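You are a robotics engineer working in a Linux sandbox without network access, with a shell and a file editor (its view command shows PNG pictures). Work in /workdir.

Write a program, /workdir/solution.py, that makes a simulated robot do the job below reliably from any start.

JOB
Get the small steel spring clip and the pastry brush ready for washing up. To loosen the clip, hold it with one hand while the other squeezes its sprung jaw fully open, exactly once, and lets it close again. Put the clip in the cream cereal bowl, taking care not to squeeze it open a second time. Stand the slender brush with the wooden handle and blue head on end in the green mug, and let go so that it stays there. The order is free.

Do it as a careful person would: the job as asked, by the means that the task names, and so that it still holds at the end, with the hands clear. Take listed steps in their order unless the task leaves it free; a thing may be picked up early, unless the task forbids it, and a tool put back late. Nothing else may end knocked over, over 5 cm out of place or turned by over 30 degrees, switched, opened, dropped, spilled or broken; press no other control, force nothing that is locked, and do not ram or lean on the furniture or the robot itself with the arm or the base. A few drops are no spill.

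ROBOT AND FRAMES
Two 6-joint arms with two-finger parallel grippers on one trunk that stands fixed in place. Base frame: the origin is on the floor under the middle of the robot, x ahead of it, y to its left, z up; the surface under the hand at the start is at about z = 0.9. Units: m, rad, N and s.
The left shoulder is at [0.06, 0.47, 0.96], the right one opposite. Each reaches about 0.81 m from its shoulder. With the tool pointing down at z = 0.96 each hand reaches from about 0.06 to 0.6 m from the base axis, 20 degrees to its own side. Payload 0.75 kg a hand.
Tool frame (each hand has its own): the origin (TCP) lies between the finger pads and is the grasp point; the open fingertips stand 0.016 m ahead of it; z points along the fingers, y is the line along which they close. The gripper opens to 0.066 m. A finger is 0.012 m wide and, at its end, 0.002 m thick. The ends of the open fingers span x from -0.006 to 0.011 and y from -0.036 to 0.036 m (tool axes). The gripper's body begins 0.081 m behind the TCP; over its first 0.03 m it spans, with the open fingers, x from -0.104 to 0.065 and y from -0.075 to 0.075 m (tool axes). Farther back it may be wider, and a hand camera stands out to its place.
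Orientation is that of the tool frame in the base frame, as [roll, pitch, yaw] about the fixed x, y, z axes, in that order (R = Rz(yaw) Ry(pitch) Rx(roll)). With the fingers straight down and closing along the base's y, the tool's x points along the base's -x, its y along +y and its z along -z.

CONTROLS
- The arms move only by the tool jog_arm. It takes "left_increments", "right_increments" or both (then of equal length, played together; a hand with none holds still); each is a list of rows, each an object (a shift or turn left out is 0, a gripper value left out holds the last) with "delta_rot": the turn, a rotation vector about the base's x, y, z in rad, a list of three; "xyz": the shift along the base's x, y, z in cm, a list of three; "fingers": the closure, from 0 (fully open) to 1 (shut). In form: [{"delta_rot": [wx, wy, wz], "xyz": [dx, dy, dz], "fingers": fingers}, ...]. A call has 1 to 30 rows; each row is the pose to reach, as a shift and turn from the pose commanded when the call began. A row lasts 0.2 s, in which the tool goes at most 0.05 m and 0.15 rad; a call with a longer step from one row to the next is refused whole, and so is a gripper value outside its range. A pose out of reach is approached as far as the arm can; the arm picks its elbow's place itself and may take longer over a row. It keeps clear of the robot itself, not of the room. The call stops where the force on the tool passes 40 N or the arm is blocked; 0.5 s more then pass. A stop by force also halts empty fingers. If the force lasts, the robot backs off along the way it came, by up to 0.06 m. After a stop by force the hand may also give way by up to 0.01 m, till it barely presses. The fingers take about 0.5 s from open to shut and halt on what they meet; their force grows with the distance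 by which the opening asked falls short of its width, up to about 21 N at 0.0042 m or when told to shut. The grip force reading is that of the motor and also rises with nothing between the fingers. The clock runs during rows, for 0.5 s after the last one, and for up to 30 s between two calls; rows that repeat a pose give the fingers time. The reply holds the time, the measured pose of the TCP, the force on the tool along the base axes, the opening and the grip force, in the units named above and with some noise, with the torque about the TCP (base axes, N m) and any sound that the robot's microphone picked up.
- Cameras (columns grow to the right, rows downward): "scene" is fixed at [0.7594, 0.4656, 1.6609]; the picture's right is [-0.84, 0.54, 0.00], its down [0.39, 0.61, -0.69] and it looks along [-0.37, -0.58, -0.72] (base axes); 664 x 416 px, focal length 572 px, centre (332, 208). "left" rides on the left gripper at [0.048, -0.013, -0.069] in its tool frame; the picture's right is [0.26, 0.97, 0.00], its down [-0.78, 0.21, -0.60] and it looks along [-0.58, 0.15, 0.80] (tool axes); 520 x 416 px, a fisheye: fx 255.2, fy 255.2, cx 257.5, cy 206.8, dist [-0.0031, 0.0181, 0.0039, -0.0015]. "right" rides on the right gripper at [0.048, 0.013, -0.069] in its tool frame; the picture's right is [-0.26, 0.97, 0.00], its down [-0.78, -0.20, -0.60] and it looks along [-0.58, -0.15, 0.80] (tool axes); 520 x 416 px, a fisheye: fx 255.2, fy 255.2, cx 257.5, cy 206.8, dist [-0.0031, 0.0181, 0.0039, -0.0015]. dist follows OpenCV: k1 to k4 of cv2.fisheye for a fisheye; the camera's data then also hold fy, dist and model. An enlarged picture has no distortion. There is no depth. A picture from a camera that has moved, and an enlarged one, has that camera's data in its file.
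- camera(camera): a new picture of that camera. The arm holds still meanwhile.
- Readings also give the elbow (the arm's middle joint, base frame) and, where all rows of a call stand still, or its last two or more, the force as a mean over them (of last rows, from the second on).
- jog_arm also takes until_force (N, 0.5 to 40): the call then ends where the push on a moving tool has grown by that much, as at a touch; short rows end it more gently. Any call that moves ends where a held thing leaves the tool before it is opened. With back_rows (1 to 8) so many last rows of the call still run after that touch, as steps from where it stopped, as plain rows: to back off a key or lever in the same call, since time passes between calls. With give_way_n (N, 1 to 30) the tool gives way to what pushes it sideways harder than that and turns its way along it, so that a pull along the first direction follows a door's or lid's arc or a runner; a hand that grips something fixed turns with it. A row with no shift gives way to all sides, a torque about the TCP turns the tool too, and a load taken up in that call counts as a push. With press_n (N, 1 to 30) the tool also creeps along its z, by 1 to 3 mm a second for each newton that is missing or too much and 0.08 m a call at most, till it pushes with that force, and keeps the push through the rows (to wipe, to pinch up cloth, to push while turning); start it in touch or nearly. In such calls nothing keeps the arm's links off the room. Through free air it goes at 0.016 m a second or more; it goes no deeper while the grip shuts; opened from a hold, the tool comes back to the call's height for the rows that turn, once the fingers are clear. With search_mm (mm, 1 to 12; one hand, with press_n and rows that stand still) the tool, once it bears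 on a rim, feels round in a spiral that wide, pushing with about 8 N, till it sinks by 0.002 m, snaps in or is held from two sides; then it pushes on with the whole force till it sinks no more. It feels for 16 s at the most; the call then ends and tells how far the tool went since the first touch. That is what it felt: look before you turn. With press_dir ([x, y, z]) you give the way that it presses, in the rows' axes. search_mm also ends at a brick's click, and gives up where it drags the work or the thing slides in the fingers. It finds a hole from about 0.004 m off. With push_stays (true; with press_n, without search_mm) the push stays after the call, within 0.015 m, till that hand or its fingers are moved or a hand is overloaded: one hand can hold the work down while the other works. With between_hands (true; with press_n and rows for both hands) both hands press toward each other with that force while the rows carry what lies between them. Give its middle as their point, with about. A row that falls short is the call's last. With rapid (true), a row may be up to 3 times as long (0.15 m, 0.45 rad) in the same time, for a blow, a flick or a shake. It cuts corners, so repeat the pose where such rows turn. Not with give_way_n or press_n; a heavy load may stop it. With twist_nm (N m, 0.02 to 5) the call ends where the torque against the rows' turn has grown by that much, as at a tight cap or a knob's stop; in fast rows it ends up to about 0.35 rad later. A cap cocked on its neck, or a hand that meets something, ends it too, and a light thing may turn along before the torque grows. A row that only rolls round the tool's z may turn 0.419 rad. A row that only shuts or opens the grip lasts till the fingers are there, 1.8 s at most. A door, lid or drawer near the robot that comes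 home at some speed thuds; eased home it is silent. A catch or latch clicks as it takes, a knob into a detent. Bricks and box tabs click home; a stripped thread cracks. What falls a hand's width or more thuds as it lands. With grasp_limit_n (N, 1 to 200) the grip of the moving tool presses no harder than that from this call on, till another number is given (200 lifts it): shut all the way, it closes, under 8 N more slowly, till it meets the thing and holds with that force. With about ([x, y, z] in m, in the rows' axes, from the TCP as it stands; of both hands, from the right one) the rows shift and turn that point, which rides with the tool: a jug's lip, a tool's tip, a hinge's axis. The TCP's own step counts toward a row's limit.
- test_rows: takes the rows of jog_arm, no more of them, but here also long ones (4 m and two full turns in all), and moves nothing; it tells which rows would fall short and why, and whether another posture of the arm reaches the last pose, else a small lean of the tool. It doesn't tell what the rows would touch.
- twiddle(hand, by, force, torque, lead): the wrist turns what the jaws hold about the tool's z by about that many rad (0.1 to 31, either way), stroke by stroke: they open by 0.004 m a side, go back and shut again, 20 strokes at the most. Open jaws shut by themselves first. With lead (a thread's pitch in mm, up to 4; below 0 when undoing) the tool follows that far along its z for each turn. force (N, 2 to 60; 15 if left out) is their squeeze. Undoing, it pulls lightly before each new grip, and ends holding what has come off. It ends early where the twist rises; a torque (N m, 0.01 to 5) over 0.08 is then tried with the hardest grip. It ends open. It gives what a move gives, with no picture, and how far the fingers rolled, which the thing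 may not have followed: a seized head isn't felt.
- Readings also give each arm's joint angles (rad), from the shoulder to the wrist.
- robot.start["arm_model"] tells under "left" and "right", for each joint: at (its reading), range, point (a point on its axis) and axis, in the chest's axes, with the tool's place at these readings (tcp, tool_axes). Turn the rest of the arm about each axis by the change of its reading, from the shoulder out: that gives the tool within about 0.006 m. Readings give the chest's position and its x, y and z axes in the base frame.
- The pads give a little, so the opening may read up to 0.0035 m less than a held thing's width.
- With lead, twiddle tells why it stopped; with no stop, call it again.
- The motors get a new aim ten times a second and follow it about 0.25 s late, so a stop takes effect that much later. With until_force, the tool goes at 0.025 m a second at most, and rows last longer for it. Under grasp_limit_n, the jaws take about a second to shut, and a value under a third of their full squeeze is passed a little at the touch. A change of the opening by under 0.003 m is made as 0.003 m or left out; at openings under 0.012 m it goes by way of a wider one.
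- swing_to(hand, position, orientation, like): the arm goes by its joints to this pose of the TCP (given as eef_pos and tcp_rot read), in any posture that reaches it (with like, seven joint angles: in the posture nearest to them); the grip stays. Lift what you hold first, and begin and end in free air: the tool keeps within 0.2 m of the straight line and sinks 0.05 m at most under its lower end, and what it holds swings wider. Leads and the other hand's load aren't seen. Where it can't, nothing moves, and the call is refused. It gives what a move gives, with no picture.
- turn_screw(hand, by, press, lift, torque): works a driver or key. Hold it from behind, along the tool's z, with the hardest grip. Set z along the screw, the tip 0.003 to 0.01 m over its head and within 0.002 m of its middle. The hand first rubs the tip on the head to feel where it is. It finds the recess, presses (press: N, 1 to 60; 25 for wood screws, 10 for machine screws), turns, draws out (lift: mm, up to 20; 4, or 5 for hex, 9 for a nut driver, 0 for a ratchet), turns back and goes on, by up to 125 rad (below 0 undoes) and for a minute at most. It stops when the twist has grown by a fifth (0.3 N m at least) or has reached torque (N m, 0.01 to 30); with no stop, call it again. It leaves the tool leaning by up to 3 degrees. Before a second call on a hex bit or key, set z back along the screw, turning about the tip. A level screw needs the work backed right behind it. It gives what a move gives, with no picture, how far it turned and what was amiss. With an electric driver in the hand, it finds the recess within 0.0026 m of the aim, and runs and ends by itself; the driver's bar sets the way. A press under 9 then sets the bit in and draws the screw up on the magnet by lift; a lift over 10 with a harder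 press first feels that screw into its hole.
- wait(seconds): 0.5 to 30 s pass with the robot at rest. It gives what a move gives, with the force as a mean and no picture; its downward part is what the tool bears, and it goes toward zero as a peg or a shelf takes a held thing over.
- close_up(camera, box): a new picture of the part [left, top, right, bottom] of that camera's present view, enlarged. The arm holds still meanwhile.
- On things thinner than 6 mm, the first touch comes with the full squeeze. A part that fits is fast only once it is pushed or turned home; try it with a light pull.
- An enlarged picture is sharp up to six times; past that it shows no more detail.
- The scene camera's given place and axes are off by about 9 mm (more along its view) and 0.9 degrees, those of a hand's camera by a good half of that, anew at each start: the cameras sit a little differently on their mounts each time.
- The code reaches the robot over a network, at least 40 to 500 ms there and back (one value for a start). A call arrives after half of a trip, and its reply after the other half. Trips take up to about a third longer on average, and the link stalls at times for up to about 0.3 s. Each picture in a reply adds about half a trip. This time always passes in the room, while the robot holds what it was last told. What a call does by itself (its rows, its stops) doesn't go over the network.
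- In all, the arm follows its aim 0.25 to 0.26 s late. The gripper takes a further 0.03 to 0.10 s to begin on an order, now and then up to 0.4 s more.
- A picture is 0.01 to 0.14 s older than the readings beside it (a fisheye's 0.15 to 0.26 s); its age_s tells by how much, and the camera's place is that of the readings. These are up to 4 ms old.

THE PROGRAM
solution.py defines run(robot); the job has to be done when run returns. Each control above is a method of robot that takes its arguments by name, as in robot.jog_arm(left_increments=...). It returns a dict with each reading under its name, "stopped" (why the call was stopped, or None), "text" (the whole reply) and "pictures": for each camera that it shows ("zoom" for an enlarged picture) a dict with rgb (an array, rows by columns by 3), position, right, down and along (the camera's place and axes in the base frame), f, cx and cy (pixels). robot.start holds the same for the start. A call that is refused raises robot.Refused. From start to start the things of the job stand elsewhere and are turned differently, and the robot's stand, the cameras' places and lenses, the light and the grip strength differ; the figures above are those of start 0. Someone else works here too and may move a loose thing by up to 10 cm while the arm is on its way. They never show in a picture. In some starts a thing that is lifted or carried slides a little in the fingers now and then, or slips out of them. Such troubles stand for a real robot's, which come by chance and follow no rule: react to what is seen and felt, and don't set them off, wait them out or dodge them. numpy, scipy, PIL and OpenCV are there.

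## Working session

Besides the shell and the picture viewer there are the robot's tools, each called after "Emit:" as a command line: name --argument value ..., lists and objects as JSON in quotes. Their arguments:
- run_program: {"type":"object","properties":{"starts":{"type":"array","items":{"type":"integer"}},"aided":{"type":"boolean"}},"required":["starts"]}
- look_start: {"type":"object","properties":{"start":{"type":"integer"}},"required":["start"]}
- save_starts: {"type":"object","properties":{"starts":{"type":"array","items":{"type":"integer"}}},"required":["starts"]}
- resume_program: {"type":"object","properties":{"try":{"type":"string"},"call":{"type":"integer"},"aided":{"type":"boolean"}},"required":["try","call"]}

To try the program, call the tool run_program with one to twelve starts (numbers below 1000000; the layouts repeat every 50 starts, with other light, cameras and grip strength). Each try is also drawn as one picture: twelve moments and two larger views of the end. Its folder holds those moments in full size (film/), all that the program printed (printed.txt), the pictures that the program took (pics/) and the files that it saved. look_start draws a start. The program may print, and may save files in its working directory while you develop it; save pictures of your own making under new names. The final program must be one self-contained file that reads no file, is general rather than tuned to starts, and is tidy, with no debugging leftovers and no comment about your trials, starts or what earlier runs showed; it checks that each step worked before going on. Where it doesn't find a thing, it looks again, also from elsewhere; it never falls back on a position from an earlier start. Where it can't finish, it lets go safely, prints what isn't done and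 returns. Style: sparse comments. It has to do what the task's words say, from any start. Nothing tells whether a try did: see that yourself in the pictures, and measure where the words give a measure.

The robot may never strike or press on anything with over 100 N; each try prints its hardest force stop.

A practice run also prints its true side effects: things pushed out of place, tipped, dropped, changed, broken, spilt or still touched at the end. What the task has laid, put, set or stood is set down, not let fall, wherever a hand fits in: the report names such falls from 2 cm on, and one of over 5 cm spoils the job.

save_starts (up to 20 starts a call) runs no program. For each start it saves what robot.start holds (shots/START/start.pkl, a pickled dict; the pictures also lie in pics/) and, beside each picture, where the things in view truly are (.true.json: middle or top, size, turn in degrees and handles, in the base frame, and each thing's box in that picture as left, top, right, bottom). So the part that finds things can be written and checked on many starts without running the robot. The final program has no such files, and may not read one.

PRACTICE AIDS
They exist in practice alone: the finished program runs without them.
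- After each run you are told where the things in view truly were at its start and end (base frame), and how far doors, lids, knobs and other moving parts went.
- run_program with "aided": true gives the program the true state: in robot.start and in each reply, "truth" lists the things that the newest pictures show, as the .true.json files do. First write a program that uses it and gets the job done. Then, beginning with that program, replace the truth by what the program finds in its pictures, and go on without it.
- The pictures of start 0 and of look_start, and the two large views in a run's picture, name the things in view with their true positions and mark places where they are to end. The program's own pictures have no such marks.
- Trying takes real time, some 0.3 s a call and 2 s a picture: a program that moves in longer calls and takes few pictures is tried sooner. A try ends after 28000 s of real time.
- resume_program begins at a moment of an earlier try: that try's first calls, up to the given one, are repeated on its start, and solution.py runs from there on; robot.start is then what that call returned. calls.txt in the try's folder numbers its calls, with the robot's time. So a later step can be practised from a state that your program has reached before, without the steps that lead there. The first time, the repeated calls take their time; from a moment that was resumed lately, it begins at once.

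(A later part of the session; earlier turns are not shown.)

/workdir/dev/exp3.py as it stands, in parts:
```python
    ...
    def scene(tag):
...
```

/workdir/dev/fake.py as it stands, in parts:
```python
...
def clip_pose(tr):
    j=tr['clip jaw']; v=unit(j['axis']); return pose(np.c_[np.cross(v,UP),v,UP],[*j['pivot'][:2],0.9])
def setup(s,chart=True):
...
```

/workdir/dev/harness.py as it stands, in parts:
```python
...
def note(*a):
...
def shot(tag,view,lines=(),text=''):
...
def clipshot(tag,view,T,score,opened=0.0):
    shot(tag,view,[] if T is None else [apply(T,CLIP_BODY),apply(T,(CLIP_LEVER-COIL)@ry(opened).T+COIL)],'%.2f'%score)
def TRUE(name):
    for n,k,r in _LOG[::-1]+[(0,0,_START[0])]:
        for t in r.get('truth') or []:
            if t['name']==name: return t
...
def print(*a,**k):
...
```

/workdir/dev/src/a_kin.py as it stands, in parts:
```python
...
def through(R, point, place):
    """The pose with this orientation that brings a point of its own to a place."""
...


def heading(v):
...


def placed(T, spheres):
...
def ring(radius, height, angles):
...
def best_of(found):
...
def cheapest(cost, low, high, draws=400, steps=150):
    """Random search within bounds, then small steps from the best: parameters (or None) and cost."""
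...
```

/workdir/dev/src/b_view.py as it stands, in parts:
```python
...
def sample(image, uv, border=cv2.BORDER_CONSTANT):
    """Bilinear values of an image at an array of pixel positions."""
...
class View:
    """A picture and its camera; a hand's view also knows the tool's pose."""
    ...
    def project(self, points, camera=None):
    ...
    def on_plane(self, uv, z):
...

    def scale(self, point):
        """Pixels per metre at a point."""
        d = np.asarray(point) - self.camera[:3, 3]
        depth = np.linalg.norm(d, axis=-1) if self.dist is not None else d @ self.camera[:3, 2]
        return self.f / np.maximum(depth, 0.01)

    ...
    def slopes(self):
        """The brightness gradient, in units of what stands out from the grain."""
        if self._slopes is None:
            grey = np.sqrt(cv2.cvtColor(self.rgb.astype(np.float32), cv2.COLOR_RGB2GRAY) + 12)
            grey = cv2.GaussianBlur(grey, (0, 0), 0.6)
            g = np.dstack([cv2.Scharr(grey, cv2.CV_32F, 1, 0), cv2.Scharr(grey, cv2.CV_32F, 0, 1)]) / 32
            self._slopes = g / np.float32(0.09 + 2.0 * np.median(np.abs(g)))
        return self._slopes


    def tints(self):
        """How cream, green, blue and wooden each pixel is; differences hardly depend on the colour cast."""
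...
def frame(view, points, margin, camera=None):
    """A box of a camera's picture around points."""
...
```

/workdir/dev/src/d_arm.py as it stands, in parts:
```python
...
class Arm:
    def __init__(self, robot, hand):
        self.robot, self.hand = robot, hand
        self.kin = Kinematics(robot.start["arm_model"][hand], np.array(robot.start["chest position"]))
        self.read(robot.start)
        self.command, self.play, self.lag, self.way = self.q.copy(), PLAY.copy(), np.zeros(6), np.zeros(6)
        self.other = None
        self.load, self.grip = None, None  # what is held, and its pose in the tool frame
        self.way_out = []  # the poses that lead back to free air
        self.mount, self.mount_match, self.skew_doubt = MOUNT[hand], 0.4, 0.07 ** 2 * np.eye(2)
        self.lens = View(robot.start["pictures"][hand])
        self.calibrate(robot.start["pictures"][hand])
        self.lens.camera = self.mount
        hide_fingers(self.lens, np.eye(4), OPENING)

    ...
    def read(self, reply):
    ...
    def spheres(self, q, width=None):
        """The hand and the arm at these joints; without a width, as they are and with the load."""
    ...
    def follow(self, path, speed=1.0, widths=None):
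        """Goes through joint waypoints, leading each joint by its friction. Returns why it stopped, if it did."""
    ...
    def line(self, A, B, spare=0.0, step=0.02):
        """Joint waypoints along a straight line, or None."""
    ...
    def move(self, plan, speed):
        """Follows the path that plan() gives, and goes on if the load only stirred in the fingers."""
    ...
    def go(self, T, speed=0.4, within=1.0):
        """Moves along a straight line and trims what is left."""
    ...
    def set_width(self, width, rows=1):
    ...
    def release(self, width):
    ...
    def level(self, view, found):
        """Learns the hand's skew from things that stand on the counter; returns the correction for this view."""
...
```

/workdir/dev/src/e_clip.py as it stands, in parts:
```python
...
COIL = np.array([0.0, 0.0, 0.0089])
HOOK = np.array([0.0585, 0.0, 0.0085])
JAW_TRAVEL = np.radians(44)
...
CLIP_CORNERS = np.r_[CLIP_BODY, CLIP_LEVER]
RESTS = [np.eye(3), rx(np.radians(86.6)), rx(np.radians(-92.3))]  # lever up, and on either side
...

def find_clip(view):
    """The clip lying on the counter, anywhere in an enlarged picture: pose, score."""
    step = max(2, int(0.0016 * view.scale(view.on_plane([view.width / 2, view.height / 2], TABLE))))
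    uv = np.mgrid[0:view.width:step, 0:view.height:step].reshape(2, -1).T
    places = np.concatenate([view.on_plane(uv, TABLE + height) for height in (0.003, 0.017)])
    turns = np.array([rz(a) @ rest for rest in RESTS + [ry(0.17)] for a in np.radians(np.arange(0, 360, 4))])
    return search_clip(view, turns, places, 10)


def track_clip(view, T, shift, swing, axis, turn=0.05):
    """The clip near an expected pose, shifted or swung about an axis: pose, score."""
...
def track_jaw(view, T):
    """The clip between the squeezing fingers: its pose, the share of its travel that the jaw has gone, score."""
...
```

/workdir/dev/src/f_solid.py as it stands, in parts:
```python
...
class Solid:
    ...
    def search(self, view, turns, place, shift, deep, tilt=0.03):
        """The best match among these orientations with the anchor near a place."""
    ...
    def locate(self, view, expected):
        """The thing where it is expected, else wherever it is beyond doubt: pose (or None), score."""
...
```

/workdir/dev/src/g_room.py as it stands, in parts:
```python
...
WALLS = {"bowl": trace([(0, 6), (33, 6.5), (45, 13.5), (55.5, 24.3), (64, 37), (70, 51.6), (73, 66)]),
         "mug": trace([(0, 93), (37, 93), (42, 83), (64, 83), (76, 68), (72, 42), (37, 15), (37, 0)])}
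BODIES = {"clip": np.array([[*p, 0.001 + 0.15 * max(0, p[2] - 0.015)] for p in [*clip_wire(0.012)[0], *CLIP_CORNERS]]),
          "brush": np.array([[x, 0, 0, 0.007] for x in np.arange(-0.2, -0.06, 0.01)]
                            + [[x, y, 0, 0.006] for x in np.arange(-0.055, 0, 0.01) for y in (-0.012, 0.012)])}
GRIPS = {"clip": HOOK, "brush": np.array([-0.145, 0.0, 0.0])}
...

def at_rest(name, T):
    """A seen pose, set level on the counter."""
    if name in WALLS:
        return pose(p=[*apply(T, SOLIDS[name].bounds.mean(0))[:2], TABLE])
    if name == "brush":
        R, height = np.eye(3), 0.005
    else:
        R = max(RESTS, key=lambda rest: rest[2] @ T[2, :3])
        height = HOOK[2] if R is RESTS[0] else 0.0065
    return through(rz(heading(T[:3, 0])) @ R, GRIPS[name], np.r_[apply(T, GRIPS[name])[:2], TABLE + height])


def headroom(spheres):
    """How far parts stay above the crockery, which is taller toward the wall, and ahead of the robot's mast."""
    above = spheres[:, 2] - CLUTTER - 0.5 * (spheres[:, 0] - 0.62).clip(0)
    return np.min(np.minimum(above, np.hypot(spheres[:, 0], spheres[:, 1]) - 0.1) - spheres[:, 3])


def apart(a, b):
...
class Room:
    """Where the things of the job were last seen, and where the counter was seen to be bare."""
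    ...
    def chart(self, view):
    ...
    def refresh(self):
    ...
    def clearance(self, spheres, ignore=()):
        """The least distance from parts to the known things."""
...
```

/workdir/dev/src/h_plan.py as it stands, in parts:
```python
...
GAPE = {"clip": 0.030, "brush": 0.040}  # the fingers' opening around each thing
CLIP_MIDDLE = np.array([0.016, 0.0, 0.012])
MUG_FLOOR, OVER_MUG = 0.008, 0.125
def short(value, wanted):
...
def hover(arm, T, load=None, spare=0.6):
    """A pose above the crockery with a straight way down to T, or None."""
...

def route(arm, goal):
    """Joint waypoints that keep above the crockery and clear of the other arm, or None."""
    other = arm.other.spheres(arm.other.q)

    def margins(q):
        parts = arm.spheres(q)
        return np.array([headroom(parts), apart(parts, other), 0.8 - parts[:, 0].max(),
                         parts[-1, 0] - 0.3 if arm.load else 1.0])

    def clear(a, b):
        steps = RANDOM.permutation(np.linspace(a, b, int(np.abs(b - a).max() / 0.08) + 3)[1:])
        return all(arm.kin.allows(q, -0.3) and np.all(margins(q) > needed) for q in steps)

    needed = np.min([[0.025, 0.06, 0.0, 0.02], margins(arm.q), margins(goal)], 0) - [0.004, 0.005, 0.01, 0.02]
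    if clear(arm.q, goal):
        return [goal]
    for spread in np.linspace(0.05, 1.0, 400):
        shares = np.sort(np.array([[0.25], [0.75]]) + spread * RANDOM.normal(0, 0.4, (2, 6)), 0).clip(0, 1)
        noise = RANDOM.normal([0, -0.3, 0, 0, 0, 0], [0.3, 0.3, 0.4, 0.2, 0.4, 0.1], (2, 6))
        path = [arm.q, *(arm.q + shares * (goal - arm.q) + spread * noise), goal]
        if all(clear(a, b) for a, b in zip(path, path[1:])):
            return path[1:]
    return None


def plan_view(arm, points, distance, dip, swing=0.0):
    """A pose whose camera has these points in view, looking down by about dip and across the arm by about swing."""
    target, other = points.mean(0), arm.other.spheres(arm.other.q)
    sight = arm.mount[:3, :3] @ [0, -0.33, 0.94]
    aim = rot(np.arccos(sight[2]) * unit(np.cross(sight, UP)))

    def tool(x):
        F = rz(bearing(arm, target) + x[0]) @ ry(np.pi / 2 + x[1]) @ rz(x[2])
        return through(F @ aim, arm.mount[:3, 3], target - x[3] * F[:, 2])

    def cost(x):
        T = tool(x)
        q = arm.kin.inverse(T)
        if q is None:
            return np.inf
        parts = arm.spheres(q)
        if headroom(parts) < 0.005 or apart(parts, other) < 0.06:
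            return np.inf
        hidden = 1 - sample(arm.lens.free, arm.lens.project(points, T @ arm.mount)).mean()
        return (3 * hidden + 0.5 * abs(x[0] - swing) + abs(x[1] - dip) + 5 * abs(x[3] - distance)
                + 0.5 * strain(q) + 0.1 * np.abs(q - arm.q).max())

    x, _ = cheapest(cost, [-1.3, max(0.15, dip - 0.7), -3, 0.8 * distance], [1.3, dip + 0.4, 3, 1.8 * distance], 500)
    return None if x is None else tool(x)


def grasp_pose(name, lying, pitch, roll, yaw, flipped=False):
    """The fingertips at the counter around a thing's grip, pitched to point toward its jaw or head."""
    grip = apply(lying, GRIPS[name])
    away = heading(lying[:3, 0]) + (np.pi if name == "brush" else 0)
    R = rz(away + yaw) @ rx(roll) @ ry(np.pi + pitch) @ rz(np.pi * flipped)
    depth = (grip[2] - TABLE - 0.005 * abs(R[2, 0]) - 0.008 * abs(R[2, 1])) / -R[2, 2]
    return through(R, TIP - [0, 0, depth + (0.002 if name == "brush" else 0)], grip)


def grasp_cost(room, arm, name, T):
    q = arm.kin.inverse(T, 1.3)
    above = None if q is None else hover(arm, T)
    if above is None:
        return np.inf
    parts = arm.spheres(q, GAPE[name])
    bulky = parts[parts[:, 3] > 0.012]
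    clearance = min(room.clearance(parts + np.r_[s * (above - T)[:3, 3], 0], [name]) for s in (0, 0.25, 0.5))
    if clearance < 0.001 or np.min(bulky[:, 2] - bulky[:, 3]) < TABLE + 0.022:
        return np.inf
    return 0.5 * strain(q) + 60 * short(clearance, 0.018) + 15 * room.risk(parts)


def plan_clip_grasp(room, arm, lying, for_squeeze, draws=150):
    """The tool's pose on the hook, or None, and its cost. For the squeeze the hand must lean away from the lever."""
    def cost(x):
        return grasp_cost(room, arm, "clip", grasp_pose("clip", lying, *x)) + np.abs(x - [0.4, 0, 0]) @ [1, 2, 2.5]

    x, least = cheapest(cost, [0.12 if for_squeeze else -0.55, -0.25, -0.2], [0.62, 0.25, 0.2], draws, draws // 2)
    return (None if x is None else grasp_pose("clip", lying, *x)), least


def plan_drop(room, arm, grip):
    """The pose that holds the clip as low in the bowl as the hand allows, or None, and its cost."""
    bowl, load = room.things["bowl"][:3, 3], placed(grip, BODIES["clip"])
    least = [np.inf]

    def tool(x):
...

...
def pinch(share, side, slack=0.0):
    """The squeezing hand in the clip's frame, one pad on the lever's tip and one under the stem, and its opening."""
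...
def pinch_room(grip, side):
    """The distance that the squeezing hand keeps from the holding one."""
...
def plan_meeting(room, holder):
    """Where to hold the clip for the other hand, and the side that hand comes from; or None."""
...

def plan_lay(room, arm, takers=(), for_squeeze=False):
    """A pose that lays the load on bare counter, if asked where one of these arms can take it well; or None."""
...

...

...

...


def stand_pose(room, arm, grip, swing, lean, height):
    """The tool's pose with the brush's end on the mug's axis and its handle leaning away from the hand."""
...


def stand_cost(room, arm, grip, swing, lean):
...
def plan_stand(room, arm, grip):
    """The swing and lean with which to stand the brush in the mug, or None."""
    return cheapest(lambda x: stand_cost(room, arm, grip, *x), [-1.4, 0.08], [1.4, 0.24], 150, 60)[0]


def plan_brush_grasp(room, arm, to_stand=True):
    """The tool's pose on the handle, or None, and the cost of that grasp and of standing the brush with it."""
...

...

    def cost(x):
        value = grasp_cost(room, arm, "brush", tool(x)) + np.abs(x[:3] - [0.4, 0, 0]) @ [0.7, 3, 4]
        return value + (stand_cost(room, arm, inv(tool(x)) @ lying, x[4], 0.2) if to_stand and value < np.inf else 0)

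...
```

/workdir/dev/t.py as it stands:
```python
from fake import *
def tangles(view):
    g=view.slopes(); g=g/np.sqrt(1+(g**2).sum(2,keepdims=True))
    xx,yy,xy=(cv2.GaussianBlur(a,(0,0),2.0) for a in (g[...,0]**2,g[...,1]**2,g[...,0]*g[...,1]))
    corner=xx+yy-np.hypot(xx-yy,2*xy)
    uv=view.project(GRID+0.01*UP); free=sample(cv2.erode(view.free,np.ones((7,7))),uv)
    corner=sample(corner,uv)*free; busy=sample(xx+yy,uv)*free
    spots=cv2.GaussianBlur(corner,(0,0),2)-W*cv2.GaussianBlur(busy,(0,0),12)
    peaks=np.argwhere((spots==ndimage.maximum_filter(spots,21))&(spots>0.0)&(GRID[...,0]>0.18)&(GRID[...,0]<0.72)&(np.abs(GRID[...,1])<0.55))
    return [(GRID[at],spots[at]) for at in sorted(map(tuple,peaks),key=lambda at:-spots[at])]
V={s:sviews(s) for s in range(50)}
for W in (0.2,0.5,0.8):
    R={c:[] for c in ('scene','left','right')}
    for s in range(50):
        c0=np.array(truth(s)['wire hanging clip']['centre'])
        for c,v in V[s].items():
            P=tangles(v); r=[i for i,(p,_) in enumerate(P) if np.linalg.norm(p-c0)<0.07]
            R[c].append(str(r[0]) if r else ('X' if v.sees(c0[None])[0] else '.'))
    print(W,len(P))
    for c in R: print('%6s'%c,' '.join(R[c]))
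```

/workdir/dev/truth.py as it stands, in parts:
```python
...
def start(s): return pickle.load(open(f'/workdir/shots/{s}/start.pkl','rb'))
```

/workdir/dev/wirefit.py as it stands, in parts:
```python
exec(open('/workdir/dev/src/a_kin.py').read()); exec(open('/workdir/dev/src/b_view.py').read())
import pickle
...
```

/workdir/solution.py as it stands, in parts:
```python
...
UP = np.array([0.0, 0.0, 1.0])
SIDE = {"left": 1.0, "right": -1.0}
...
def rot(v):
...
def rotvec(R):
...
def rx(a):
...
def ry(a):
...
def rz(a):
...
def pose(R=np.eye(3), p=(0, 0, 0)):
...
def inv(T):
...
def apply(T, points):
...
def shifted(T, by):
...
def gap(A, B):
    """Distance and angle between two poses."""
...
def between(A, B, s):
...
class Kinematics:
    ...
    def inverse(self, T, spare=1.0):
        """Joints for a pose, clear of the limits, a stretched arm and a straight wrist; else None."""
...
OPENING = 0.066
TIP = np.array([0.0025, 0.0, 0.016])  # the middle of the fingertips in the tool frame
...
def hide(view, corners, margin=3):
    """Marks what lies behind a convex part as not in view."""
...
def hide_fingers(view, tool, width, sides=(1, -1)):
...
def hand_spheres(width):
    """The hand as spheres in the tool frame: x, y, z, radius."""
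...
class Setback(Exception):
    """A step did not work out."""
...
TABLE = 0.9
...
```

```bash
cd /workdir/dev; cp -r src src_bak1; python - <<'E'
import re
def sub(f,a,b):
    s=open('src/'+f).read(); assert s.count(a)==1,(f,a,s.count(a)); open('src/'+f,'w').write(s.replace(a,b))
sub('b_view.py','''        return self._slopes


    def tints''','''        return self._slopes

    def tints''')
sub('b_view.py','''    def scale(self, point):''','''    def grounded(self, T):
        """A pose seen from afar, moved along the line of sight onto the counter."""
        ray = T[:3, 3] - self.camera[:3, 3]
        return shifted(T, ray * (TABLE - T[2, 3]) / ray[2])

    def scale(self, point):''')
sub('e_clip.py','''def find_clip(view):
    """The clip lying on the counter, anywhere in an enlarged picture: pose, score."""
    step = max(2, int(0.0016 * view.scale(view.on_plane([view.width / 2, view.height / 2], TABLE))))
    uv = np.mgrid[0:view.width:step, 0:view.height:step].reshape(2, -1).T
    places = np.concatenate([view.on_plane(uv, TABLE + height) for height in (0.003, 0.017)])''','''def tangles(view):
    """Places on the counter with lines of many directions in plain surroundings, the clearest first."""
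    g = view.slopes() / np.sqrt(1 + np.sum(view.slopes() ** 2, 2, keepdims=True))
    xx, yy, xy = (cv2.GaussianBlur(g[..., i] * g[..., j], (0, 0), 2.0) for i, j in ((0, 0), (1, 1), (0, 1)))
    uv = view.project(GRID + 0.01 * UP)
    free = sample(cv2.erode(view.free, np.ones((7, 7))), uv)
    spots = (cv2.GaussianBlur(sample(xx + yy - np.hypot(xx - yy, 2 * xy), uv) * free, (0, 0), 2)
             - 0.8 * cv2.GaussianBlur(sample(xx + yy, uv) * free, (0, 0), 12))
    within = (np.abs(GRID[..., 0] - 0.46) < 0.28) & (np.abs(GRID[..., 1]) < 0.6)
    peaks = (spots == ndimage.maximum_filter(spots, 21)) & (spots > 0) & within
    return GRID[peaks][np.argsort(-spots[peaks])]


def find_clip(view, floor=TABLE):
    """The clip at rest, anywhere in an enlarged picture: pose, score."""
    step = max(2, int(0.0016 * view.scale(view.on_plane([view.width / 2, view.height / 2], floor))))
    uv = np.mgrid[0:view.width:step, 0:view.height:step].reshape(2, -1).T
    places = np.concatenate([view.on_plane(uv, floor + height) for height in (0.003, 0.017)])''')
sub('d_arm.py','''        self.way_out = []  # the poses that lead back to free air
''','''        self.way_out = None  # a pose in free air, while the hand is close to something
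        self.floor = TABLE  # the counter's height, as this hand last saw it
''')
s=open('src/d_arm.py').read()+'''

class SceneCamera:
    def __init__(self, robot):
        self.robot, self.lens = robot, View(robot.start["pictures"]["scene"])

    def look(self):
        return View(self.robot.camera(camera="scene")["pictures"]["scene"])

    def zoom(self, points, margin):
        return View(self.robot.close_up(camera="scene", box=frame(self.lens, points, margin))["pictures"]["zoom"])
'''; open('src/d_arm.py','w').write(s)
s=open('src/g_room.py').read()
a=s.index('def at_rest'); b=s.index('def headroom')
s=s[:a]+'''def grip_height(name, T):
    return 0.005 if name == "brush" else HOOK[2] if T[2, 2] > 0.7 else 0.0065


def at_rest(name, T):
    """A seen pose, set level."""
    if name in WALLS:
        R, point = np.eye(3), SOLIDS[name].bounds.mean(0)
    else:
        rests = RESTS if name == "clip" else [np.eye(3), rx(np.pi)]
        R, point = rz(heading(T[:3, 0])) @ max(rests, key=lambda rest: rest[2] @ T[2, :3]), GRIPS[name]
    return through(R, point, apply(T, point))


'''+s[b:]; open('src/g_room.py','w').write(s)
sub('h_plan.py','''def route(arm, goal):''','''def route(room, arm, goal):''')
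sub('h_plan.py','''        return np.array([headroom(parts), apart(parts, other), 0.8 - parts[:, 0].max(),
                         parts[-1, 0] - 0.3 if arm.load else 1.0])''','''        return np.array([headroom(parts), apart(parts, other), room.clearance(parts), 0.8 - parts[:, 0].max(),
                         parts[-1, 0] - 0.3 if arm.load else 1.0])''')
sub('h_plan.py','''[[0.025, 0.06, 0.0, 0.02], margins(arm.q), margins(goal)], 0) - [0.004, 0.005, 0.01, 0.02]''','''[[0.025, 0.06, 0.04, 0.0, 0.02], margins(arm.q), margins(goal)], 0) - [0.004, 0.005, 0.004, 0.01, 0.02]''')
sub('h_plan.py','''def plan_view(arm, points, distance, dip, swing=0.0):
    """A pose whose camera has these points in view, looking down by about dip and across the arm by about swing."""
    target, other = points.mean(0), arm.other.spheres(arm.other.q)''','''def plan_view(arm, points, distance, dip, swing=0.0, postures=()):
    """A pose whose camera has these points in view, looking down by about dip and across the arm by about swing.
    It leaves room for further postures of the other arm."""
    target, other = points.mean(0), np.concatenate([arm.other.spheres(q) for q in [arm.other.q, *postures]])''')
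sub('h_plan.py','''def grasp_pose(name, lying, pitch, roll, yaw, flipped=False):
    """The fingertips at the counter around a thing's grip, pitched to point toward its jaw or head."""
    grip = apply(lying, GRIPS[name])
    away = heading(lying[:3, 0]) + (np.pi if name == "brush" else 0)
    R = rz(away + yaw) @ rx(roll) @ ry(np.pi + pitch) @ rz(np.pi * flipped)
    depth = (grip[2] - TABLE - 0.005 * abs(R[2, 0]) - 0.008 * abs(R[2, 1])) / -R[2, 2]
    return through(R, TIP - [0, 0, depth + (0.002 if name == "brush" else 0)], grip)''','''def grasp_pose(name, lying, pitch, roll, yaw, flipped=False):
    """The fingertips at the counter around a thing's grip, pitched to point toward its jaw or head."""
    away = heading(lying[:3, 0]) + (np.pi if name == "brush" else 0)
    R = rz(away + yaw) @ rx(roll) @ ry(np.pi + pitch) @ rz(np.pi * flipped)
    depth = (grip_height(name, lying) - 0.005 * abs(R[2, 0]) - 0.008 * abs(R[2, 1])) / -R[2, 2]
    return through(R, TIP - [0, 0, depth + (0.002 if name == "brush" else 0)], apply(lying, GRIPS[name]))''')
s=open('src/h_plan.py').read()
a=s.index('def plan_clip_grasp'); b=s.index('def plan_drop')
s=s[:a]+'''def plan_clip_grasp(room, arm, makeshift=False):
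    """The tool's pose on the hook, leaning away from the lever (or None), and its cost.
    A makeshift grasp only serves to move the clip, and may be on the coil."""
    lying = room.things["clip"]

    def tool(x):
        along = -HOOK[0] * (makeshift and x[4] > 0 and lying[2, 2] > 0.7)
        return grasp_pose("clip", shifted(lying, along * lying[:3, 0]), *x[:3], flipped=makeshift and x[3] > 0)

    def cost(x):
        return grasp_cost(room, arm, "clip", tool(x)) + np.abs(x[:3] - [0.4 * (not makeshift), 0, 0]) @ [1, 2, 2.5]

    x, least = cheapest(cost, [-0.6 if makeshift else 0.12, -0.25, -0.2, -1, -1], [0.62, 0.25, 0.2, 1, 1], 200, 100)
    return (None if x is None else tool(x)), least


'''+s[b:]
a=s.index('def plan_lay'); b=s.index('def stand_pose')
s=s[:a]+'''def plan_lay(room, arm, takers):
    """A pose that lays the load on bare counter, where one of these arms can take it well; or None."""
    name, body = arm.load, BODIES[arm.load]
    rest = at_rest(name, pose(ry(np.pi)) @ arm.grip)

    def lying(x):
        return through(rz(x[2]) @ rest[:3, :3], GRIPS[name], np.r_[x[:2], arm.floor + grip_height(name, rest)])

    def tool(x):
        T = lying(x) @ inv(arm.grip)
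        parts = placed(T, hand_spheres(GAPE[name]))
        return shifted(T, short(np.min(parts[:, 2] - parts[:, 3]), arm.floor - 0.003) * UP)

    def cost(x):
        T = lying(x)
        value = (40 * short(room.read(room.space, placed(T, body)).min(), 0.05)
                 + 60 * short(room.clearance(placed(T, body)), 0.05) + grasp_cost(room, arm, name, tool(x)))
        if takers and value < np.inf:
            value += min(grasp_cost(room, taker, name, grasp_pose(name, T, 0.4, 0, 0)) for taker in takers)
        return value

    x, _ = cheapest(cost, [0.3, -0.4, -np.pi], [0.5, 0.4, np.pi], 900, 200)
    return None if x is None else tool(x)


'''+s[b:]
s=s.replace('def plan_brush_grasp(room, arm, to_stand=True):','def plan_brush_grasp(room, arm, makeshift=False):').replace('''        return value + (stand_cost(room, arm, inv(tool(x)) @ lying, x[4], 0.2) if to_stand and value < np.inf else 0)''','''        return value if makeshift or value == np.inf else value + stand_cost(room, arm, inv(tool(x)) @ lying, x[4], 0.2)''')
open('src/h_plan.py','w').write(s)
E
cat > src/i_job.py <<'E'


# ------------------------------------------------------------------ the job

LOOKOUTS = [(0.45, 0.15, 0.0), (0.45, -0.15, 0.0), (0.36, 0.32, 0.5), (0.36, -0.32, -0.5), (0.58, 0.05, 0.6),
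            (0.58, -0.05, -0.6), (0.6, 0.3, -0.5), (0.6, -0.3, 0.5), (0.3, 0.01, 0.0)]  # x, y, swing
CLIP_LIKELY, CLIP_SURE = 0.34, 0.42


def behind(T, distance):
    return T @ pose(p=[0, 0, -distance])


class Job:
    def __init__(self, robot):
        self.robot, self.room, self.scene = robot, Room(), SceneCamera(robot)
        self.arms = left, right = Arm(robot, "left"), Arm(robot, "right")
        left.other, right.other = right, left
        self.things = self.room.things
        self.squeezed = self.in_bowl = self.in_mug = False

    def holder(self, name):
        return next((arm for arm in self.arms if arm.load == name), None)

    # ---- moving about

    def travel(self, arm, T):
        self.withdraw(arm)
        goal = None if T is None else arm.kin.inverse(T, 0)
        if goal is None:
            raise Setback("the %s arm cannot reach its next pose" % arm.hand)
        arm.move(lambda: route(self.room, arm, goal), 0.7 if arm.load else 1.0)

    def withdraw(self, arm):
        if arm.way_out is not None:
            way_out, arm.way_out = arm.way_out, None
            arm.go(way_out)

    def park(self, arm):
        T = pose(ry(np.pi), [0.28, 0.45 * SIDE[arm.hand], 1.17])
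        if gap(arm.tool, T)[0] > 0.03:
            self.travel(arm, T)

    # ---- looking

    def solids(self, view):
        found = {name: solid.locate(view, self.things.get(name)) for name, solid in SOLIDS.items()
                 if not (name == "brush" and (self.holder(name) or self.in_mug))}
        solidshot('solids', view, found)  #D
        return {name: T for name, (T, _) in found.items() if T is not None}

    def survey(self, lookout=None):
        """Takes in the counter with the scene camera, or with a hand that looks at a place."""
        eye = self.scene
        if lookout:
            eye = self.arms[lookout[1] < 0]
            self.park(eye.other)
            self.travel(eye, plan_view(eye, ring(0.1, TABLE, np.arange(6)) + [*lookout[:2], 0], 0.36, 0.95, lookout[2]))
        view = eye.look()
        found = self.solids(view)
        correction = eye.level(view, found) if lookout else np.eye(4)
        self.things.update({name: at_rest(name, view.grounded(correction @ T)) for name, T in found.items()})
        self.room.chart(view)
        note('survey', lookout, {n: self.things[n][:3, 3] for n in found}, lookout and np.degrees(rotvec(eye.kin.skew)))  #D
        return eye, view

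    def spot_clip(self, eye, view):
        found = []
        for place in tangles(view)[:4]:
            close = eye.zoom(place, 0.075)
            T, score = find_clip(close)
            clipshot('spot', close, T, score)  #D
            if score > CLIP_LIKELY:
                found.append((at_rest("clip", close.grounded(T)), score))
            if score > CLIP_SURE:
                break
        if found:
            self.things["clip"] = best_of(found)[0]

    def need(self, name):
        """Looks from one place after another until it is known where a thing is."""
        for lookout in [None] + LOOKOUTS:
            if name in self.things:
                break
            eye, view = self.survey(lookout)
            if name == "clip":
                self.spot_clip(eye, view)
        if name not in self.things:
            raise Setback("the %s is nowhere to be seen" % name)
        self.room.refresh()

    def update(self, name, seen):
        """Notes a close sighting; returns how far the thing is from where it was taken to be."""
        expected = self.things.pop(name)
        if seen is None:
            raise Setback("the %s is not where it was" % name)
        self.things[name] = at_rest(name, seen)
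        points = BODIES[name][:, :3] if name in BODIES else np.zeros((1, 3))
        note('update', name, 1e3 * (apply(self.things[name], GRIPS.get(name, UP * 0)) - apply(expected, GRIPS.get(name, UP * 0))), np.degrees(rotvec(seen[:3, :3] @ expected[:3, :3].T)))  #D
        return np.linalg.norm(apply(self.things[name], points) - apply(expected, points), axis=1).max()

    def sight(self, arm, name, afresh=False):
        if name in SOLIDS:
            view = arm.look()
            T, score = SOLIDS[name].locate(view, self.things[name])
            solidshot('sight', view, {name: (T, score)})  #D
            return self.update(name, T)
        view = arm.zoom(apply(self.things[name], CLIP_CORNERS), 0.035 if afresh else 0.01)
        T, score = find_clip(view) if afresh else track_clip(view, self.things[name], 0.009, 0.1, UP)
        clipshot('sight', view, T, score)  #D
        return self.update(name, T if score > CLIP_LIKELY else None)

    def check_grip(self, arm):
        """Sees how the clip sits in the fingers; returns how far it has slid."""
        before = apply(arm.grip, CLIP_CORNERS)
        view = arm.zoom(apply(arm.tool, before), 0.015)
        T, score = track_clip(view, view.tool @ arm.grip, 0.015, 0.4, view.tool[:3, 1])
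        clipshot('held', view, T, score)  #D
        if score > CLIP_LIKELY:
            arm.grip = inv(view.tool) @ T
        note('grip', score, arm.width, 1e3 * apply(arm.grip, HOOK), np.degrees(rotvec(arm.grip[:3, :3] @ ry(np.pi))))  #D
        return np.linalg.norm(apply(arm.grip, CLIP_CORNERS) - before, axis=1).max()

    # ---- taking and laying down

    def take(self, name, plan, takers):
        """Picks a thing up as the next step needs it, else in any way that lets it be moved."""
        for arms, makeshift, limit in ((takers, False, 3.0), (self.arms, True, np.inf)):
            T, cost, arm = min((plan(self.room, arm, makeshift) + (arm,) for arm in arms), key=lambda found: found[1])
            note('take', name, makeshift, arm.hand, cost)  #D
            if cost < limit:
                return self.pick(arm, name, inv(T) @ self.things[name])
        self.things.pop(name)
        raise Setback("no hand can get at the %s" % name)

    def pick(self, arm, name, grip):
        self.park(arm.other)
        self.travel(arm, hover(arm, self.things[name] @ inv(grip)))
        arm.release(OPENING)
        self.things.update({other: at_rest(other, T) for other, T in self.solids(arm.look()).items() if other != name})
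        for height, tolerance in ((0.04, 0.06), (0.014, 0.02), (0.0, 0.012)):
            moved = self.sight(arm, name, afresh=arm.way_out is None)
            T = self.things[name] @ inv(grip)
            if moved > tolerance or grasp_cost(self.room, arm, name, T, 0.3) == np.inf:
                raise Setback("the %s lies otherwise than expected" % name)
            above = hover(arm, T, spare=0.1)
            if arm.way_out is None:
                arm.go(above)
                arm.set_width(GAPE[name])
            arm.way_out = above
            arm.go(between(T, above, height / (above - T)[2, 3]), 0.3, 0.002 if height < 0.02 else 0.004)
        arm.set_width(0.0)
        note('closed', arm.width)  #D
        if not 0.006 < arm.width < 0.022:
            arm.release(GAPE[name])
            raise Setback("the fingers missed the %s" % name)
        lying = self.things.pop(name)
        arm.load, arm.grip = name, inv(arm.tool) @ lying
        arm.grip[1, 3] -= apply(arm.grip, GRIPS[name])[1]
        arm.floor = apply(lying, GRIPS[name])[2] - grip_height(name, lying)
        self.withdraw(arm)

    def lay(self, arm, takers=()):
        name, T = arm.load, plan_lay(self.room, arm, takers)
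        if T is None:
            raise Setback("there is no place to lay the %s" % name)
        self.travel(arm, hover(arm, T))
        arm.way_out = arm.tool
        arm.go(T, 0.3, 0.003)
        self.things[name] = at_rest(name, arm.tool @ arm.grip)
        arm.release(GAPE[name])
        self.withdraw(arm)

    def reaching(self, name, reach):
        """The arms that get to a vessel; the nearer one in any case."""
        distances = [np.linalg.norm(self.things[name][:3, 3] - arm.kin.shoulder) for arm in self.arms]
        return [arm for arm, d in zip(self.arms, distances) if d <= max(reach, min(distances))]

    # ---- the clip

    def clip_step(self):
        self.need("bowl")
        arm, takers = self.holder("clip"), self.reaching("bowl", 0.77)
        if arm is None:
            self.need("clip")
            self.take("clip", plan_clip_grasp, takers)
            return
        self.park(arm.other)
        self.check_grip(arm)
        plan = plan_drop(self.room, arm, arm.grip)[0] if self.squeezed else plan_meeting(self.room, arm)
        if plan is None:
            self.lay(arm, takers)
        elif self.squeezed:
            self.put_in_bowl(arm, plan)
        else:
            self.squeeze(arm.other, self.meet(arm, *plan), plan[1])

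    def meet(self, holder, clip, side):
        """Brings the other hand's fingers around lever and stem; returns the clip's pose as that hand sees it."""
        arm, (ready, width) = holder.other, pinch(0, side, 0.002)
        self.travel(holder, clip @ inv(holder.grip))
        self.check_grip(holder)
        note('room', side, pinch_room(holder.grip, side))  #D
        if pinch_room(holder.grip, side) < 0:
            raise Setback("the clip has slid in the fingers")
        clip = holder.tool @ holder.grip
        arm.release(OPENING)
        self.travel(arm, behind(clip @ ready, 0.07))
        for distance, doubt in ((0.035, 0.027), (0.0, 0.009), (0.0, 0.006)):
            view = arm.zoom(apply(clip, CLIP_CORNERS), doubt + 0.003)
            hide_fingers(view, clip @ inv(holder.grip), holder.width)
            seen, score = track_clip(view, clip, doubt, 0.2, clip[:3, 1], 0.015)
            clipshot('meet', view, seen, score)  #D
            if score < CLIP_LIKELY - 0.04:
                raise Setback("the %s hand does not see the clip" % arm.hand)
            note('meet', score, 1e3 * apply(inv(clip) @ seen, COIL) - 1e3 * COIL, np.degrees(rotvec(clip[:3, :3].T @ seen[:3, :3])))  #D
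            clip = seen
            if arm.way_out is None:
                arm.set_width(width + 0.014)
                arm.go(behind(clip @ ready, 0.06))
            arm.way_out = behind(clip @ ready, 0.075)
            arm.go(behind(clip @ ready, distance), 0.3, 0.002)
        return clip

    def squeeze(self, arm, clip, side):
        def close_to(share, extra):
            T, width = pinch(share, side)
            q = arm.kin.inverse(clip @ T, -0.3)
            arm.follow([arm.q if q is None else q], 0.3, [max(0.0, width + extra)])
            note('close', share, width, arm.width, arm.other.width, 1e3 * (arm.tool - clip @ T)[:3, 3])  #D

        def opened():
            view = arm.zoom(apply(clip, CLIP_CORNERS), 0.008)
            T, share, score = track_jaw(view, clip)
            clipshot('jaw%.2f' % share, view, T, score, share * JAW_TRAVEL); note('jaw', share, score, (TRUE('clip jaw') or {}).get('now'))  #D
            return share

        shares, seen = [0.0], []
        try:
            for step in range(1, 7):
                shares.append(step / 6)
                close_to(shares[-1], -0.002)
                if step in (3, 5):
                    seen.append(opened())
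                if step == 3 and seen[0] < 0.1:
                    raise Setback("the fingers missed the lever")
            arm.set_width(0.0)
            seen.append(opened())
            note('full', arm.width)  #D
            self.squeezed = 0.0105 < arm.width < 0.018 or max(seen) > 0.8
        finally:
            for share in shares[-2::-1]:
                close_to(share, 0.0 if share else 0.014)
        self.withdraw(arm)
        if not self.squeezed:
            raise Setback("the jaw did not open fully")

    def put_in_bowl(self, arm, T):
        above = hover(arm, T, placed(arm.grip, BODIES["clip"]), 0.4)
        bowl = self.things["bowl"][:3, 3]
        self.travel(arm, above)
        for share, tolerance in ((0.5, 0.04), (1.0, 0.015)):
            if self.sight(arm, "bowl") > tolerance:
                raise Setback("the bowl stands otherwise than expected")
            if self.check_grip(arm) > 0.008:
                raise Setback("the clip has slid in the fingers")
            shift = self.things["bowl"][:3, 3] - bowl
            if arm.line(shifted(above, shift), shifted(T, shift)) is None:
                raise Setback("the bowl is farther than expected")
            if arm.way_out is None:
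                arm.go(shifted(above, shift))
            arm.way_out = shifted(above, shift)
            arm.go(shifted(between(above, T, share), shift), 0.3, 0.003)
        note('drop', apply(arm.tool @ arm.grip, CLIP_MIDDLE) - self.things['bowl'][:3, 3]); self.scene.zoom(T[:3, 3], 0.1); note(TRUE('wire hanging clip'))  #D
        arm.release(0.026)
        self.withdraw(arm)
        arm.release(OPENING)
        self.in_bowl = self.clip_in_bowl(arm)
        if not self.in_bowl:
            raise Setback("the clip is not seen in the bowl")

    def clip_in_bowl(self, arm):
        for swing in (None, 0.6, -0.6):
            inside = apply(self.things["bowl"], ring(0.055, 0.025, np.arange(6)))
            if swing:
                self.travel(arm, plan_view(arm, inside, 0.24, 1.1, swing))
            self.sight(arm, "bowl")
            view = arm.zoom(inside, 0.01)
            T, score = find_clip(view, self.things["bowl"][2, 3] + 0.012)
            clipshot('inbowl', view, T, score)  #D
            if score > CLIP_LIKELY - 0.06 and np.linalg.norm(apply(T, CLIP_MIDDLE) - inside.mean(0)) < 0.06:
                return True
        return False

    # ---- the brush

    def brush_step(self):
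        self.need("mug")
        arm = self.holder("brush")
        if arm is None:
            self.need("brush")
            self.take("brush", plan_brush_grasp, self.arms)
            return
        stance = plan_stand(self.room, arm, arm.grip)
        if stance is None:
            self.lay(arm, self.reaching("mug", 0.0))
        else:
            self.stand_in_mug(arm, stance)

    def watch(self, eye, expected, shift, swing):
        """The mug, and the brush above it, in one picture: how far the mug has moved, the brush's pose, its score."""
        view, solid = eye.look(), SOLIDS["brush"]
        mug = SOLIDS["mug"].locate(view, self.things["mug"])
        moved = self.update("mug", mug[0])
        hide(view, apply(mug[0], np.concatenate([ring(r, z, np.arange(12) * np.pi / 6) for r, z in MUG])), 0)
        angles = np.linspace(-swing, swing, 2 * int(swing / 0.07) + 1)
        turns = [rot(a * view.camera[:3, 2]) @ expected[:3, :3] for a in angles]
        T, score = solid.search(view, turns, apply(expected, solid.anchor), shift, 0.015, 0.06)
        solidshot('watch', view, {'mug': mug, 'brush': (T, score)})  #D
        return moved, T, score

    def stand_in_mug(self, arm, stance):
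        def aim(height):
            return stand_pose(self.room, arm, arm.grip, *stance, height)

        eye, mug = arm.other, self.things["mug"][:3, 3]
        postures = [arm.kin.inverse(T, 0) for T in (aim(OVER_MUG), aim(MUG_FLOOR), behind(aim(MUG_FLOOR), 0.07))]
        self.park(eye)
        self.travel(arm, aim(OVER_MUG + 0.015))
        self.travel(eye, plan_view(eye, mug + box([-0.04, -0.04, 0], [0.04, 0.04, 0.26]), 0.33, 0.45, 0, postures))
        view = eye.look()
        eye.level(view, self.solids(view))
        for height, tolerance in ((OVER_MUG - 0.01, 0.05), (MUG_FLOOR, 0.03)):
            moved, seen, score = self.watch(eye, arm.tool @ arm.grip, 0.05, 0.35)
            if score < 0.4:
                raise Setback("the %s hand does not see the brush" % eye.hand)
            offset = apply(arm.tool @ arm.grip, GRIPS["brush"]) - apply(seen, GRIPS["brush"])
            note('watch', score, 'tip-mug', 1e3 * (seen - self.things['mug'])[:3, 3], 'offset', 1e3 * offset, np.degrees(rotvec(seen[:3, :3] @ (arm.tool @ arm.grip)[:3, :3].T)), 'mid', 1e3 * (apply(seen, [-0.103, 0, 0]) - self.things['mug'][:3, 3]), brush_truth())  #D
            arm.grip, self.things["mug"] = inv(arm.tool) @ shifted(seen, offset), shifted(self.things["mug"], offset)
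            if moved > tolerance:
                raise Setback("the mug stands otherwise than expected")
            arm.way_out = aim(OVER_MUG - 0.01)
            arm.go(arm.way_out, 0.3, 0.003)
            arm.go(aim(height), 0.3, 0.003)
        self.scene.zoom(mug + 0.1 * UP, 0.13); note('low', brush_truth())  #D
        standing = arm.tool @ arm.grip
        arm.release(0.045)
        arm.way_out = behind(arm.tool, 0.07)
        self.withdraw(arm)
        self.things["brush"] = standing
        self.park(arm)
        _, seen, score = self.watch(eye, standing, 0.04, 0.6)
        note('stood', score, 1e3 * (seen - self.things['mug'])[:3, 3], seen[:3, 0], brush_truth())  #D
        self.in_mug = True

    # ---- the whole

    def attempt(self, step, *arguments):
        try:
            step(*arguments)
            return True
        except (Setback, self.robot.Refused) as trouble:
            print("Setback: %s." % trouble)
            return False

    def persist(self, name, step, done):
        failures = 0
        for _ in range(24):
            if done() or failures > 11:
                break
            if not self.attempt(step):
                failures += 1
                for arm in sorted(self.arms, key=lambda arm: bool(arm.load)):
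                    self.attempt(self.withdraw, arm)
                if failures % 5 == 0 and self.holder(name):
                    self.attempt(self.lay, self.holder(name), self.arms)
        for _ in range(3):
            if self.holder(name):
                self.attempt(self.lay, self.holder(name))

    def run(self):
        for lookout in (None, LOOKOUTS[1], LOOKOUTS[0]):
            self.attempt(self.survey, lookout)
        self.persist("clip", self.clip_step, lambda: self.in_bowl)
        self.persist("brush", self.brush_step, lambda: self.in_mug)
        for arm in self.arms:
            self.attempt(self.park, arm)
        missing = [text for text, done in (("squeezing the clip", self.squeezed), ("the clip in the bowl", self.in_bowl),
                                           ("the brush in the mug", self.in_mug)) if not done]
        print("Not done: %s." % ", ".join(missing) if missing else "Done.")


def run(robot):
    Job(robot).run()
E
python - <<'E'
def sub(f,a,b):
    s=open(f).read(); assert s.count(a)==1,(f,a,s.count(a)); open(f,'w').write(s.replace(a,b))
sub('/workdir/dev/src/h_plan.py','''def grasp_cost(room, arm, name, T):
    q = arm.kin.inverse(T, 1.3)
    above = None if q is None else hover(arm, T)''','''def grasp_cost(room, arm, name, T, spare=1.3):
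    q = arm.kin.inverse(T, spare)
    above = None if q is None else hover(arm, T, spare=spare / 2)''')
sub('/workdir/dev/harness.py','def TRUE(name):','''def solidshot(tag,view,found):
    L=[]; txt=''
    for n,(T,sc) in found.items():
        txt+='%s %.2f '%(n[:2],sc)
        if T is not None: L+=[[p,p+1e-4] for p in apply(T,SOLIDS[n].outline(apply(inv(T),view.camera[:3,3]))[0])]
    shot(tag,view,L,txt)
def brush_truth():
    b,m=TRUE('oil brush'),TRUE('used mug')
    if b and m:
        c=np.array(m['centre'])-0.018*rz(np.radians(m['yaw']))[:,0]; c[2]=0.9
        return 'TRUE',1e3*(b['centre']-c),b['tilt'],1e3*(np.array(b['handles'][0])-c)
def TRUE(name):''')
E
cat > build.py <<'E'
import glob,sys
src=''.join(open(f).read() for f in sorted(glob.glob('/workdir/dev/src/*.py')))
if len(sys.argv)>1 and sys.argv[1]=='final':
    src=''.join(l for l in src.splitlines(True) if not l.rstrip().endswith('#D'))
else: src+=''.join(open('/workdir/dev/'+f).read() for f in sys.argv[1:])+open('/workdir/dev/harness.py').read()
compile(src,'solution.py','exec'); open('/workdir/solution.py','w').write(src); print(len(src.splitlines()),'lines')
E
python build.py
cat > tplan2.py <<'E'
from fake import *
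for s in range(int(sys.argv[1]),int(sys.argv[2])):
    A,room=setup(s); 
    for a in A.values(): park(a)
    out='%2d '%s
    if 'mug' not in room.things: print(s,'missing',list(room.things)); continue
    room.things.pop('clip',None); room.refresh()
    C=room.things['brush']; out+='yaw %4d '%np.degrees(heading(C[:3,0]))
    for h,a in A.items():
        t0=time.time(); T,c=plan_brush_grasp(room,a); t1=time.time(); out+='| %s g %.1f (%.1fs) '%(h[0],c,t1-t0)
        if T is None:
            T,c=plan_brush_grasp(room,a,True); out+='any %.1f '%c; continue
        grip=inv(T)@C; out+='head %s st %s'%(grip[:3,0],plan_stand(room,a,grip))
    print(out,flush=True)
E
export OMP_NUM_THREADS=1 OPENBLAS_NUM_THREADS=1; (python tplan2.py 0 25 > t1.txt 2>&1 &  python tplan2.py 25 50 > t2.txt 2>&1; wait); cat t1.txt t2.txt
```

```text
1722 lines
 0 yaw  126 | l g inf (1.1s) any 0.6 | r g -0.1 (8.0s) head [0.92 0.   0.39] st [-0.27  0.24]
 1 yaw -103 | l g inf (0.8s) any 0.5 | r g 0.3 (7.5s) head [-0.99  0.    0.11] st [0.48 0.24]
 2 yaw   23 | l g inf (0.4s) any inf | r g -0.0 (8.4s) head [-0.89 -0.    0.46] st [0.24 0.24]
 3 yaw  104 | l g inf (0.4s) any inf | r g 0.1 (9.1s) head [-0.89  0.    0.45] st [-0.23  0.24]
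 4 yaw   95 | l g inf (0.5s) any 0.9 | r g 0.1 (8.3s) head [0.88 0.   0.47] st [0.01 0.2 ]
 5 yaw  -78 | l g 0.3 (6.4s) head [-0.99 -0.    0.17] st [0.44 0.19]| r g 2.6 (3.1s) head [ 1.    0.   -0.09] st [-0.51  0.24]
 6 yaw  160 | l g inf (0.4s) any inf | r g 0.4 (8.8s) head [-0.99 -0.    0.14] st [-0.48  0.24]
 7 yaw  -13 | l g inf (0.4s) any inf | r g -0.1 (8.6s) head [ 0.86 -0.    0.51] st [0.   0.24]
 8 yaw  -41 | l g 0.5 (3.9s) head [-0.96 -0.    0.28] st [0.26 0.18]| r g -0.0 (8.0s) head [0.93 0.   0.36] st [0.01 0.2 ]
 9 yaw -129 | l g inf (0.5s) any inf | r g 0.3 (6.0s) head [1.   0.   0.09] st [-0.49  0.24]
10 yaw  170 | l g inf (0.4s) any inf | r g 0.0 (8.8s) head [-0.93  0.01  0.36] st [0.39 0.24]
11 yaw -176 | l g inf (0.4s) any inf | r g 0.1 (8.6s) head [-0.97 -0.    0.24] st [-0.45  0.21]
12 yaw  -52 | l g inf (2.9s) any 0.0 | r g -0.1 (8.0s) head [-0.92  0.    0.39] st [-0.31  0.24]
13 yaw  -89 | l g inf (0.8s) any 0.2 | r g -0.1 (7.3s) head [ 0.92 -0.    0.39] st [0.33 0.24]
14 yaw  -10 | l g inf (0.4s) any inf | r g -0.0 (7.6s) head [0.92 0.   0.39] st [0.4  0.24]
15 yaw  -67 | l g inf (1.5s) any 0.0 | r g -0.0 (6.4s) head [-0.92 -0.    0.39] st [-0.27  0.24]
16 yaw  100 | l g inf (0.9s) any 0.6 | r g -0.1 (7.9s) head [-0.92 -0.    0.39] st [0.3  0.24]
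17 yaw   59 | l g inf (1.2s) any 0.6 | r g -0.1 (5.4s) head [-0.92  0.    0.4 ] st [-0.3   0.24]
18 yaw -113 | l g inf (4.5s) any 0.3 | r g 0.7 (5.0s) head [ 1.   -0.    0.07] st [0.47 0.24]
19 yaw  119 | l g inf (0.5s) any inf | r g -0.0 (9.4s) head [-0.9   0.    0.43] st [-0.24  0.24]
20 yaw  -16 | l g 1.1 (9.5s) head [-1.    0.    0.02] st [-0.52  0.08]| r g 0.1 (5.2s) head [-0.89 -0.    0.47] st [0.25 0.24]
21 yaw -104 | l g inf (6.5s) any 0.0 | r g -0.1 (8.4s) head [ 0.92 -0.    0.4 ] st [-0.24  0.24]
22 yaw  -72 | l g inf (5.3s) any 0.0 | r g 0.6 (5.5s) head [-1.   -0.    0.09] st [-0.47  0.24]
23 yaw  135 | l g inf (0.4s) any inf | r g 0.1 (11.0s) head [-0.97  0.    0.23] st [-0.47  0.24]
24 yaw   71 | l g inf (1.0s) any 0.7 | r g -0.1 (9.6s) head [ 0.92 -0.    0.39] st [-0.3   0.24]
25 yaw   14 | l g inf (0.3s) any inf | r g 0.0 (6.8s) head [-0.94  0.    0.35] st [0.28 0.2 ]
26 yaw   90 | l g 1.8 (4.3s) head [1.   0.   0.05] st [-0.36  0.21]| r g 1.1 (6.4s) head [ 0.95 -0.    0.3 ] st [-0.41  0.24]
27 yaw  135 | l g 1.3 (4.9s) head [1.   0.   0.03] st [0.3 0.2]| r g 0.5 (5.4s) head [-0.99  0.    0.13] st [-0.47  0.24]
28 yaw -100 | l g inf (5.5s) any 0.0 | r g 0.4 (4.8s) head [0.99 0.   0.11] st [-0.47  0.24]
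29 yaw   93 | l g inf (0.5s) any 1.7 | r g -0.1 (7.5s) head [-0.92 -0.    0.4 ] st [-0.25  0.22]
30 yaw  119 | l g inf (0.3s) any inf | r g 1.0 (7.6s) head [-1.   -0.    0.09] st [-0.47  0.24]
31 yaw  178 | l g inf (0.4s) any inf | r g 0.5 (7.9s) head [0.99 0.   0.15] st [-0.47  0.24]
32 yaw   51 | l g inf (0.4s) any inf | r g -0.1 (6.6s) head [-0.92  0.    0.39] st [0.39 0.24]
33 yaw -145 | l g inf (0.4s) any inf | r g 0.7 (5.6s) head [ 1.   -0.    0.08] st [0.49 0.24]
34 yaw  126 | l g inf (2.4s) any 0.4 | r g -0.1 (8.1s) head [0.92 0.   0.39] st [-0.    0.24]
35 yaw  -98 | l g inf (0.8s) any 0.2 | r g -0.1 (8.4s) head [0.92 0.   0.39] st [-0.36  0.24]
36 yaw   64 | l g inf (4.9s) any 0.2 | r g inf (2.3s) any 0.0 
37 yaw  125 | l g inf (0.8s) any 0.8 | r g 0.4 (6.8s) head [ 0.99 -0.    0.14] st [0.42 0.22]
38 yaw  -40 | l g inf (4.3s) any 0.0 | r g 0.2 (4.7s) head [-0.95 -0.    0.32] st [-0.39  0.24]
39 missing ['bowl', 'brush', 'clip']
40 yaw   79 | l g inf (0.4s) any inf | r g -0.0 (6.8s) head [0.93 0.   0.36] st [-0.    0.24]
41 yaw   67 | l g inf (0.3s) any inf | r g 0.2 (5.5s) head [0.99 0.   0.17] st [-0.43  0.17]
42 yaw   55 | l g inf (0.4s) any inf | r g -0.1 (5.3s) head [-0.92 -0.    0.39] st [0.25 0.23]
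43 yaw  171 | l g inf (1.7s) any 0.4 | r g 1.4 (2.4s) head [-1.   -0.    0.08] st [-0.47  0.24]
44 yaw   25 | l g inf (3.3s) any 0.0 | r g 0.3 (5.4s) head [0.99 0.   0.14] st [0.41 0.17]
45 yaw  -73 | l g inf (2.4s) any 0.0 | r g -0.1 (9.8s) head [ 0.87 -0.    0.5 ] st [0.   0.23]
46 yaw  -59 | l g inf (0.7s) any 0.2 | r g -0.1 (11.4s) head [0.91 0.   0.42] st [-0.21  0.24]
47 missing ['bowl', 'brush', 'clip']
48 yaw  -95 | l g inf (2.8s) any 0.0 | r g -0.1 (11.3s) head [0.87 0.   0.5 ] st [-0.02  0.24]
49 yaw   92 | l g inf (0.6s) any inf | r g -0.1 (11.1s) head [-0.92 -0.    0.39] st [0.33 0.24]
```

```bash
cd /workdir/dev; cat > ed.py <<'E'
def sub(f,a,b):
    f='/workdir/dev/'+(f if '/' in f or f=='harness.py' else 'src/'+f)
    s=open(f).read(); assert s.count(a)==1,(f,a,s.count(a)); open(f,'w').write(s.replace(a,b))
def block(f,a,b,new):
    f='/workdir/dev/src/'+f; s=open(f).read(); assert s.count(a)==1,(f,a,s.count(a)); i=s.index(a); j=len(s) if b is None else s.index(b,i+1); open(f,'w').write(s[:i]+new+s[j:])
E
python - <<'E'
from ed import *
sub('h_plan.py','''np.abs(x[:3] - [0.4, 0, 0]) @ [0.7, 3, 4]''','''np.abs(x[:3] - [0.4, 0, 0]) @ [0.7, 3, 4] + 0.4 * (x[3] > 0)''')
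E
python build.py
```

```text
1722 lines
```

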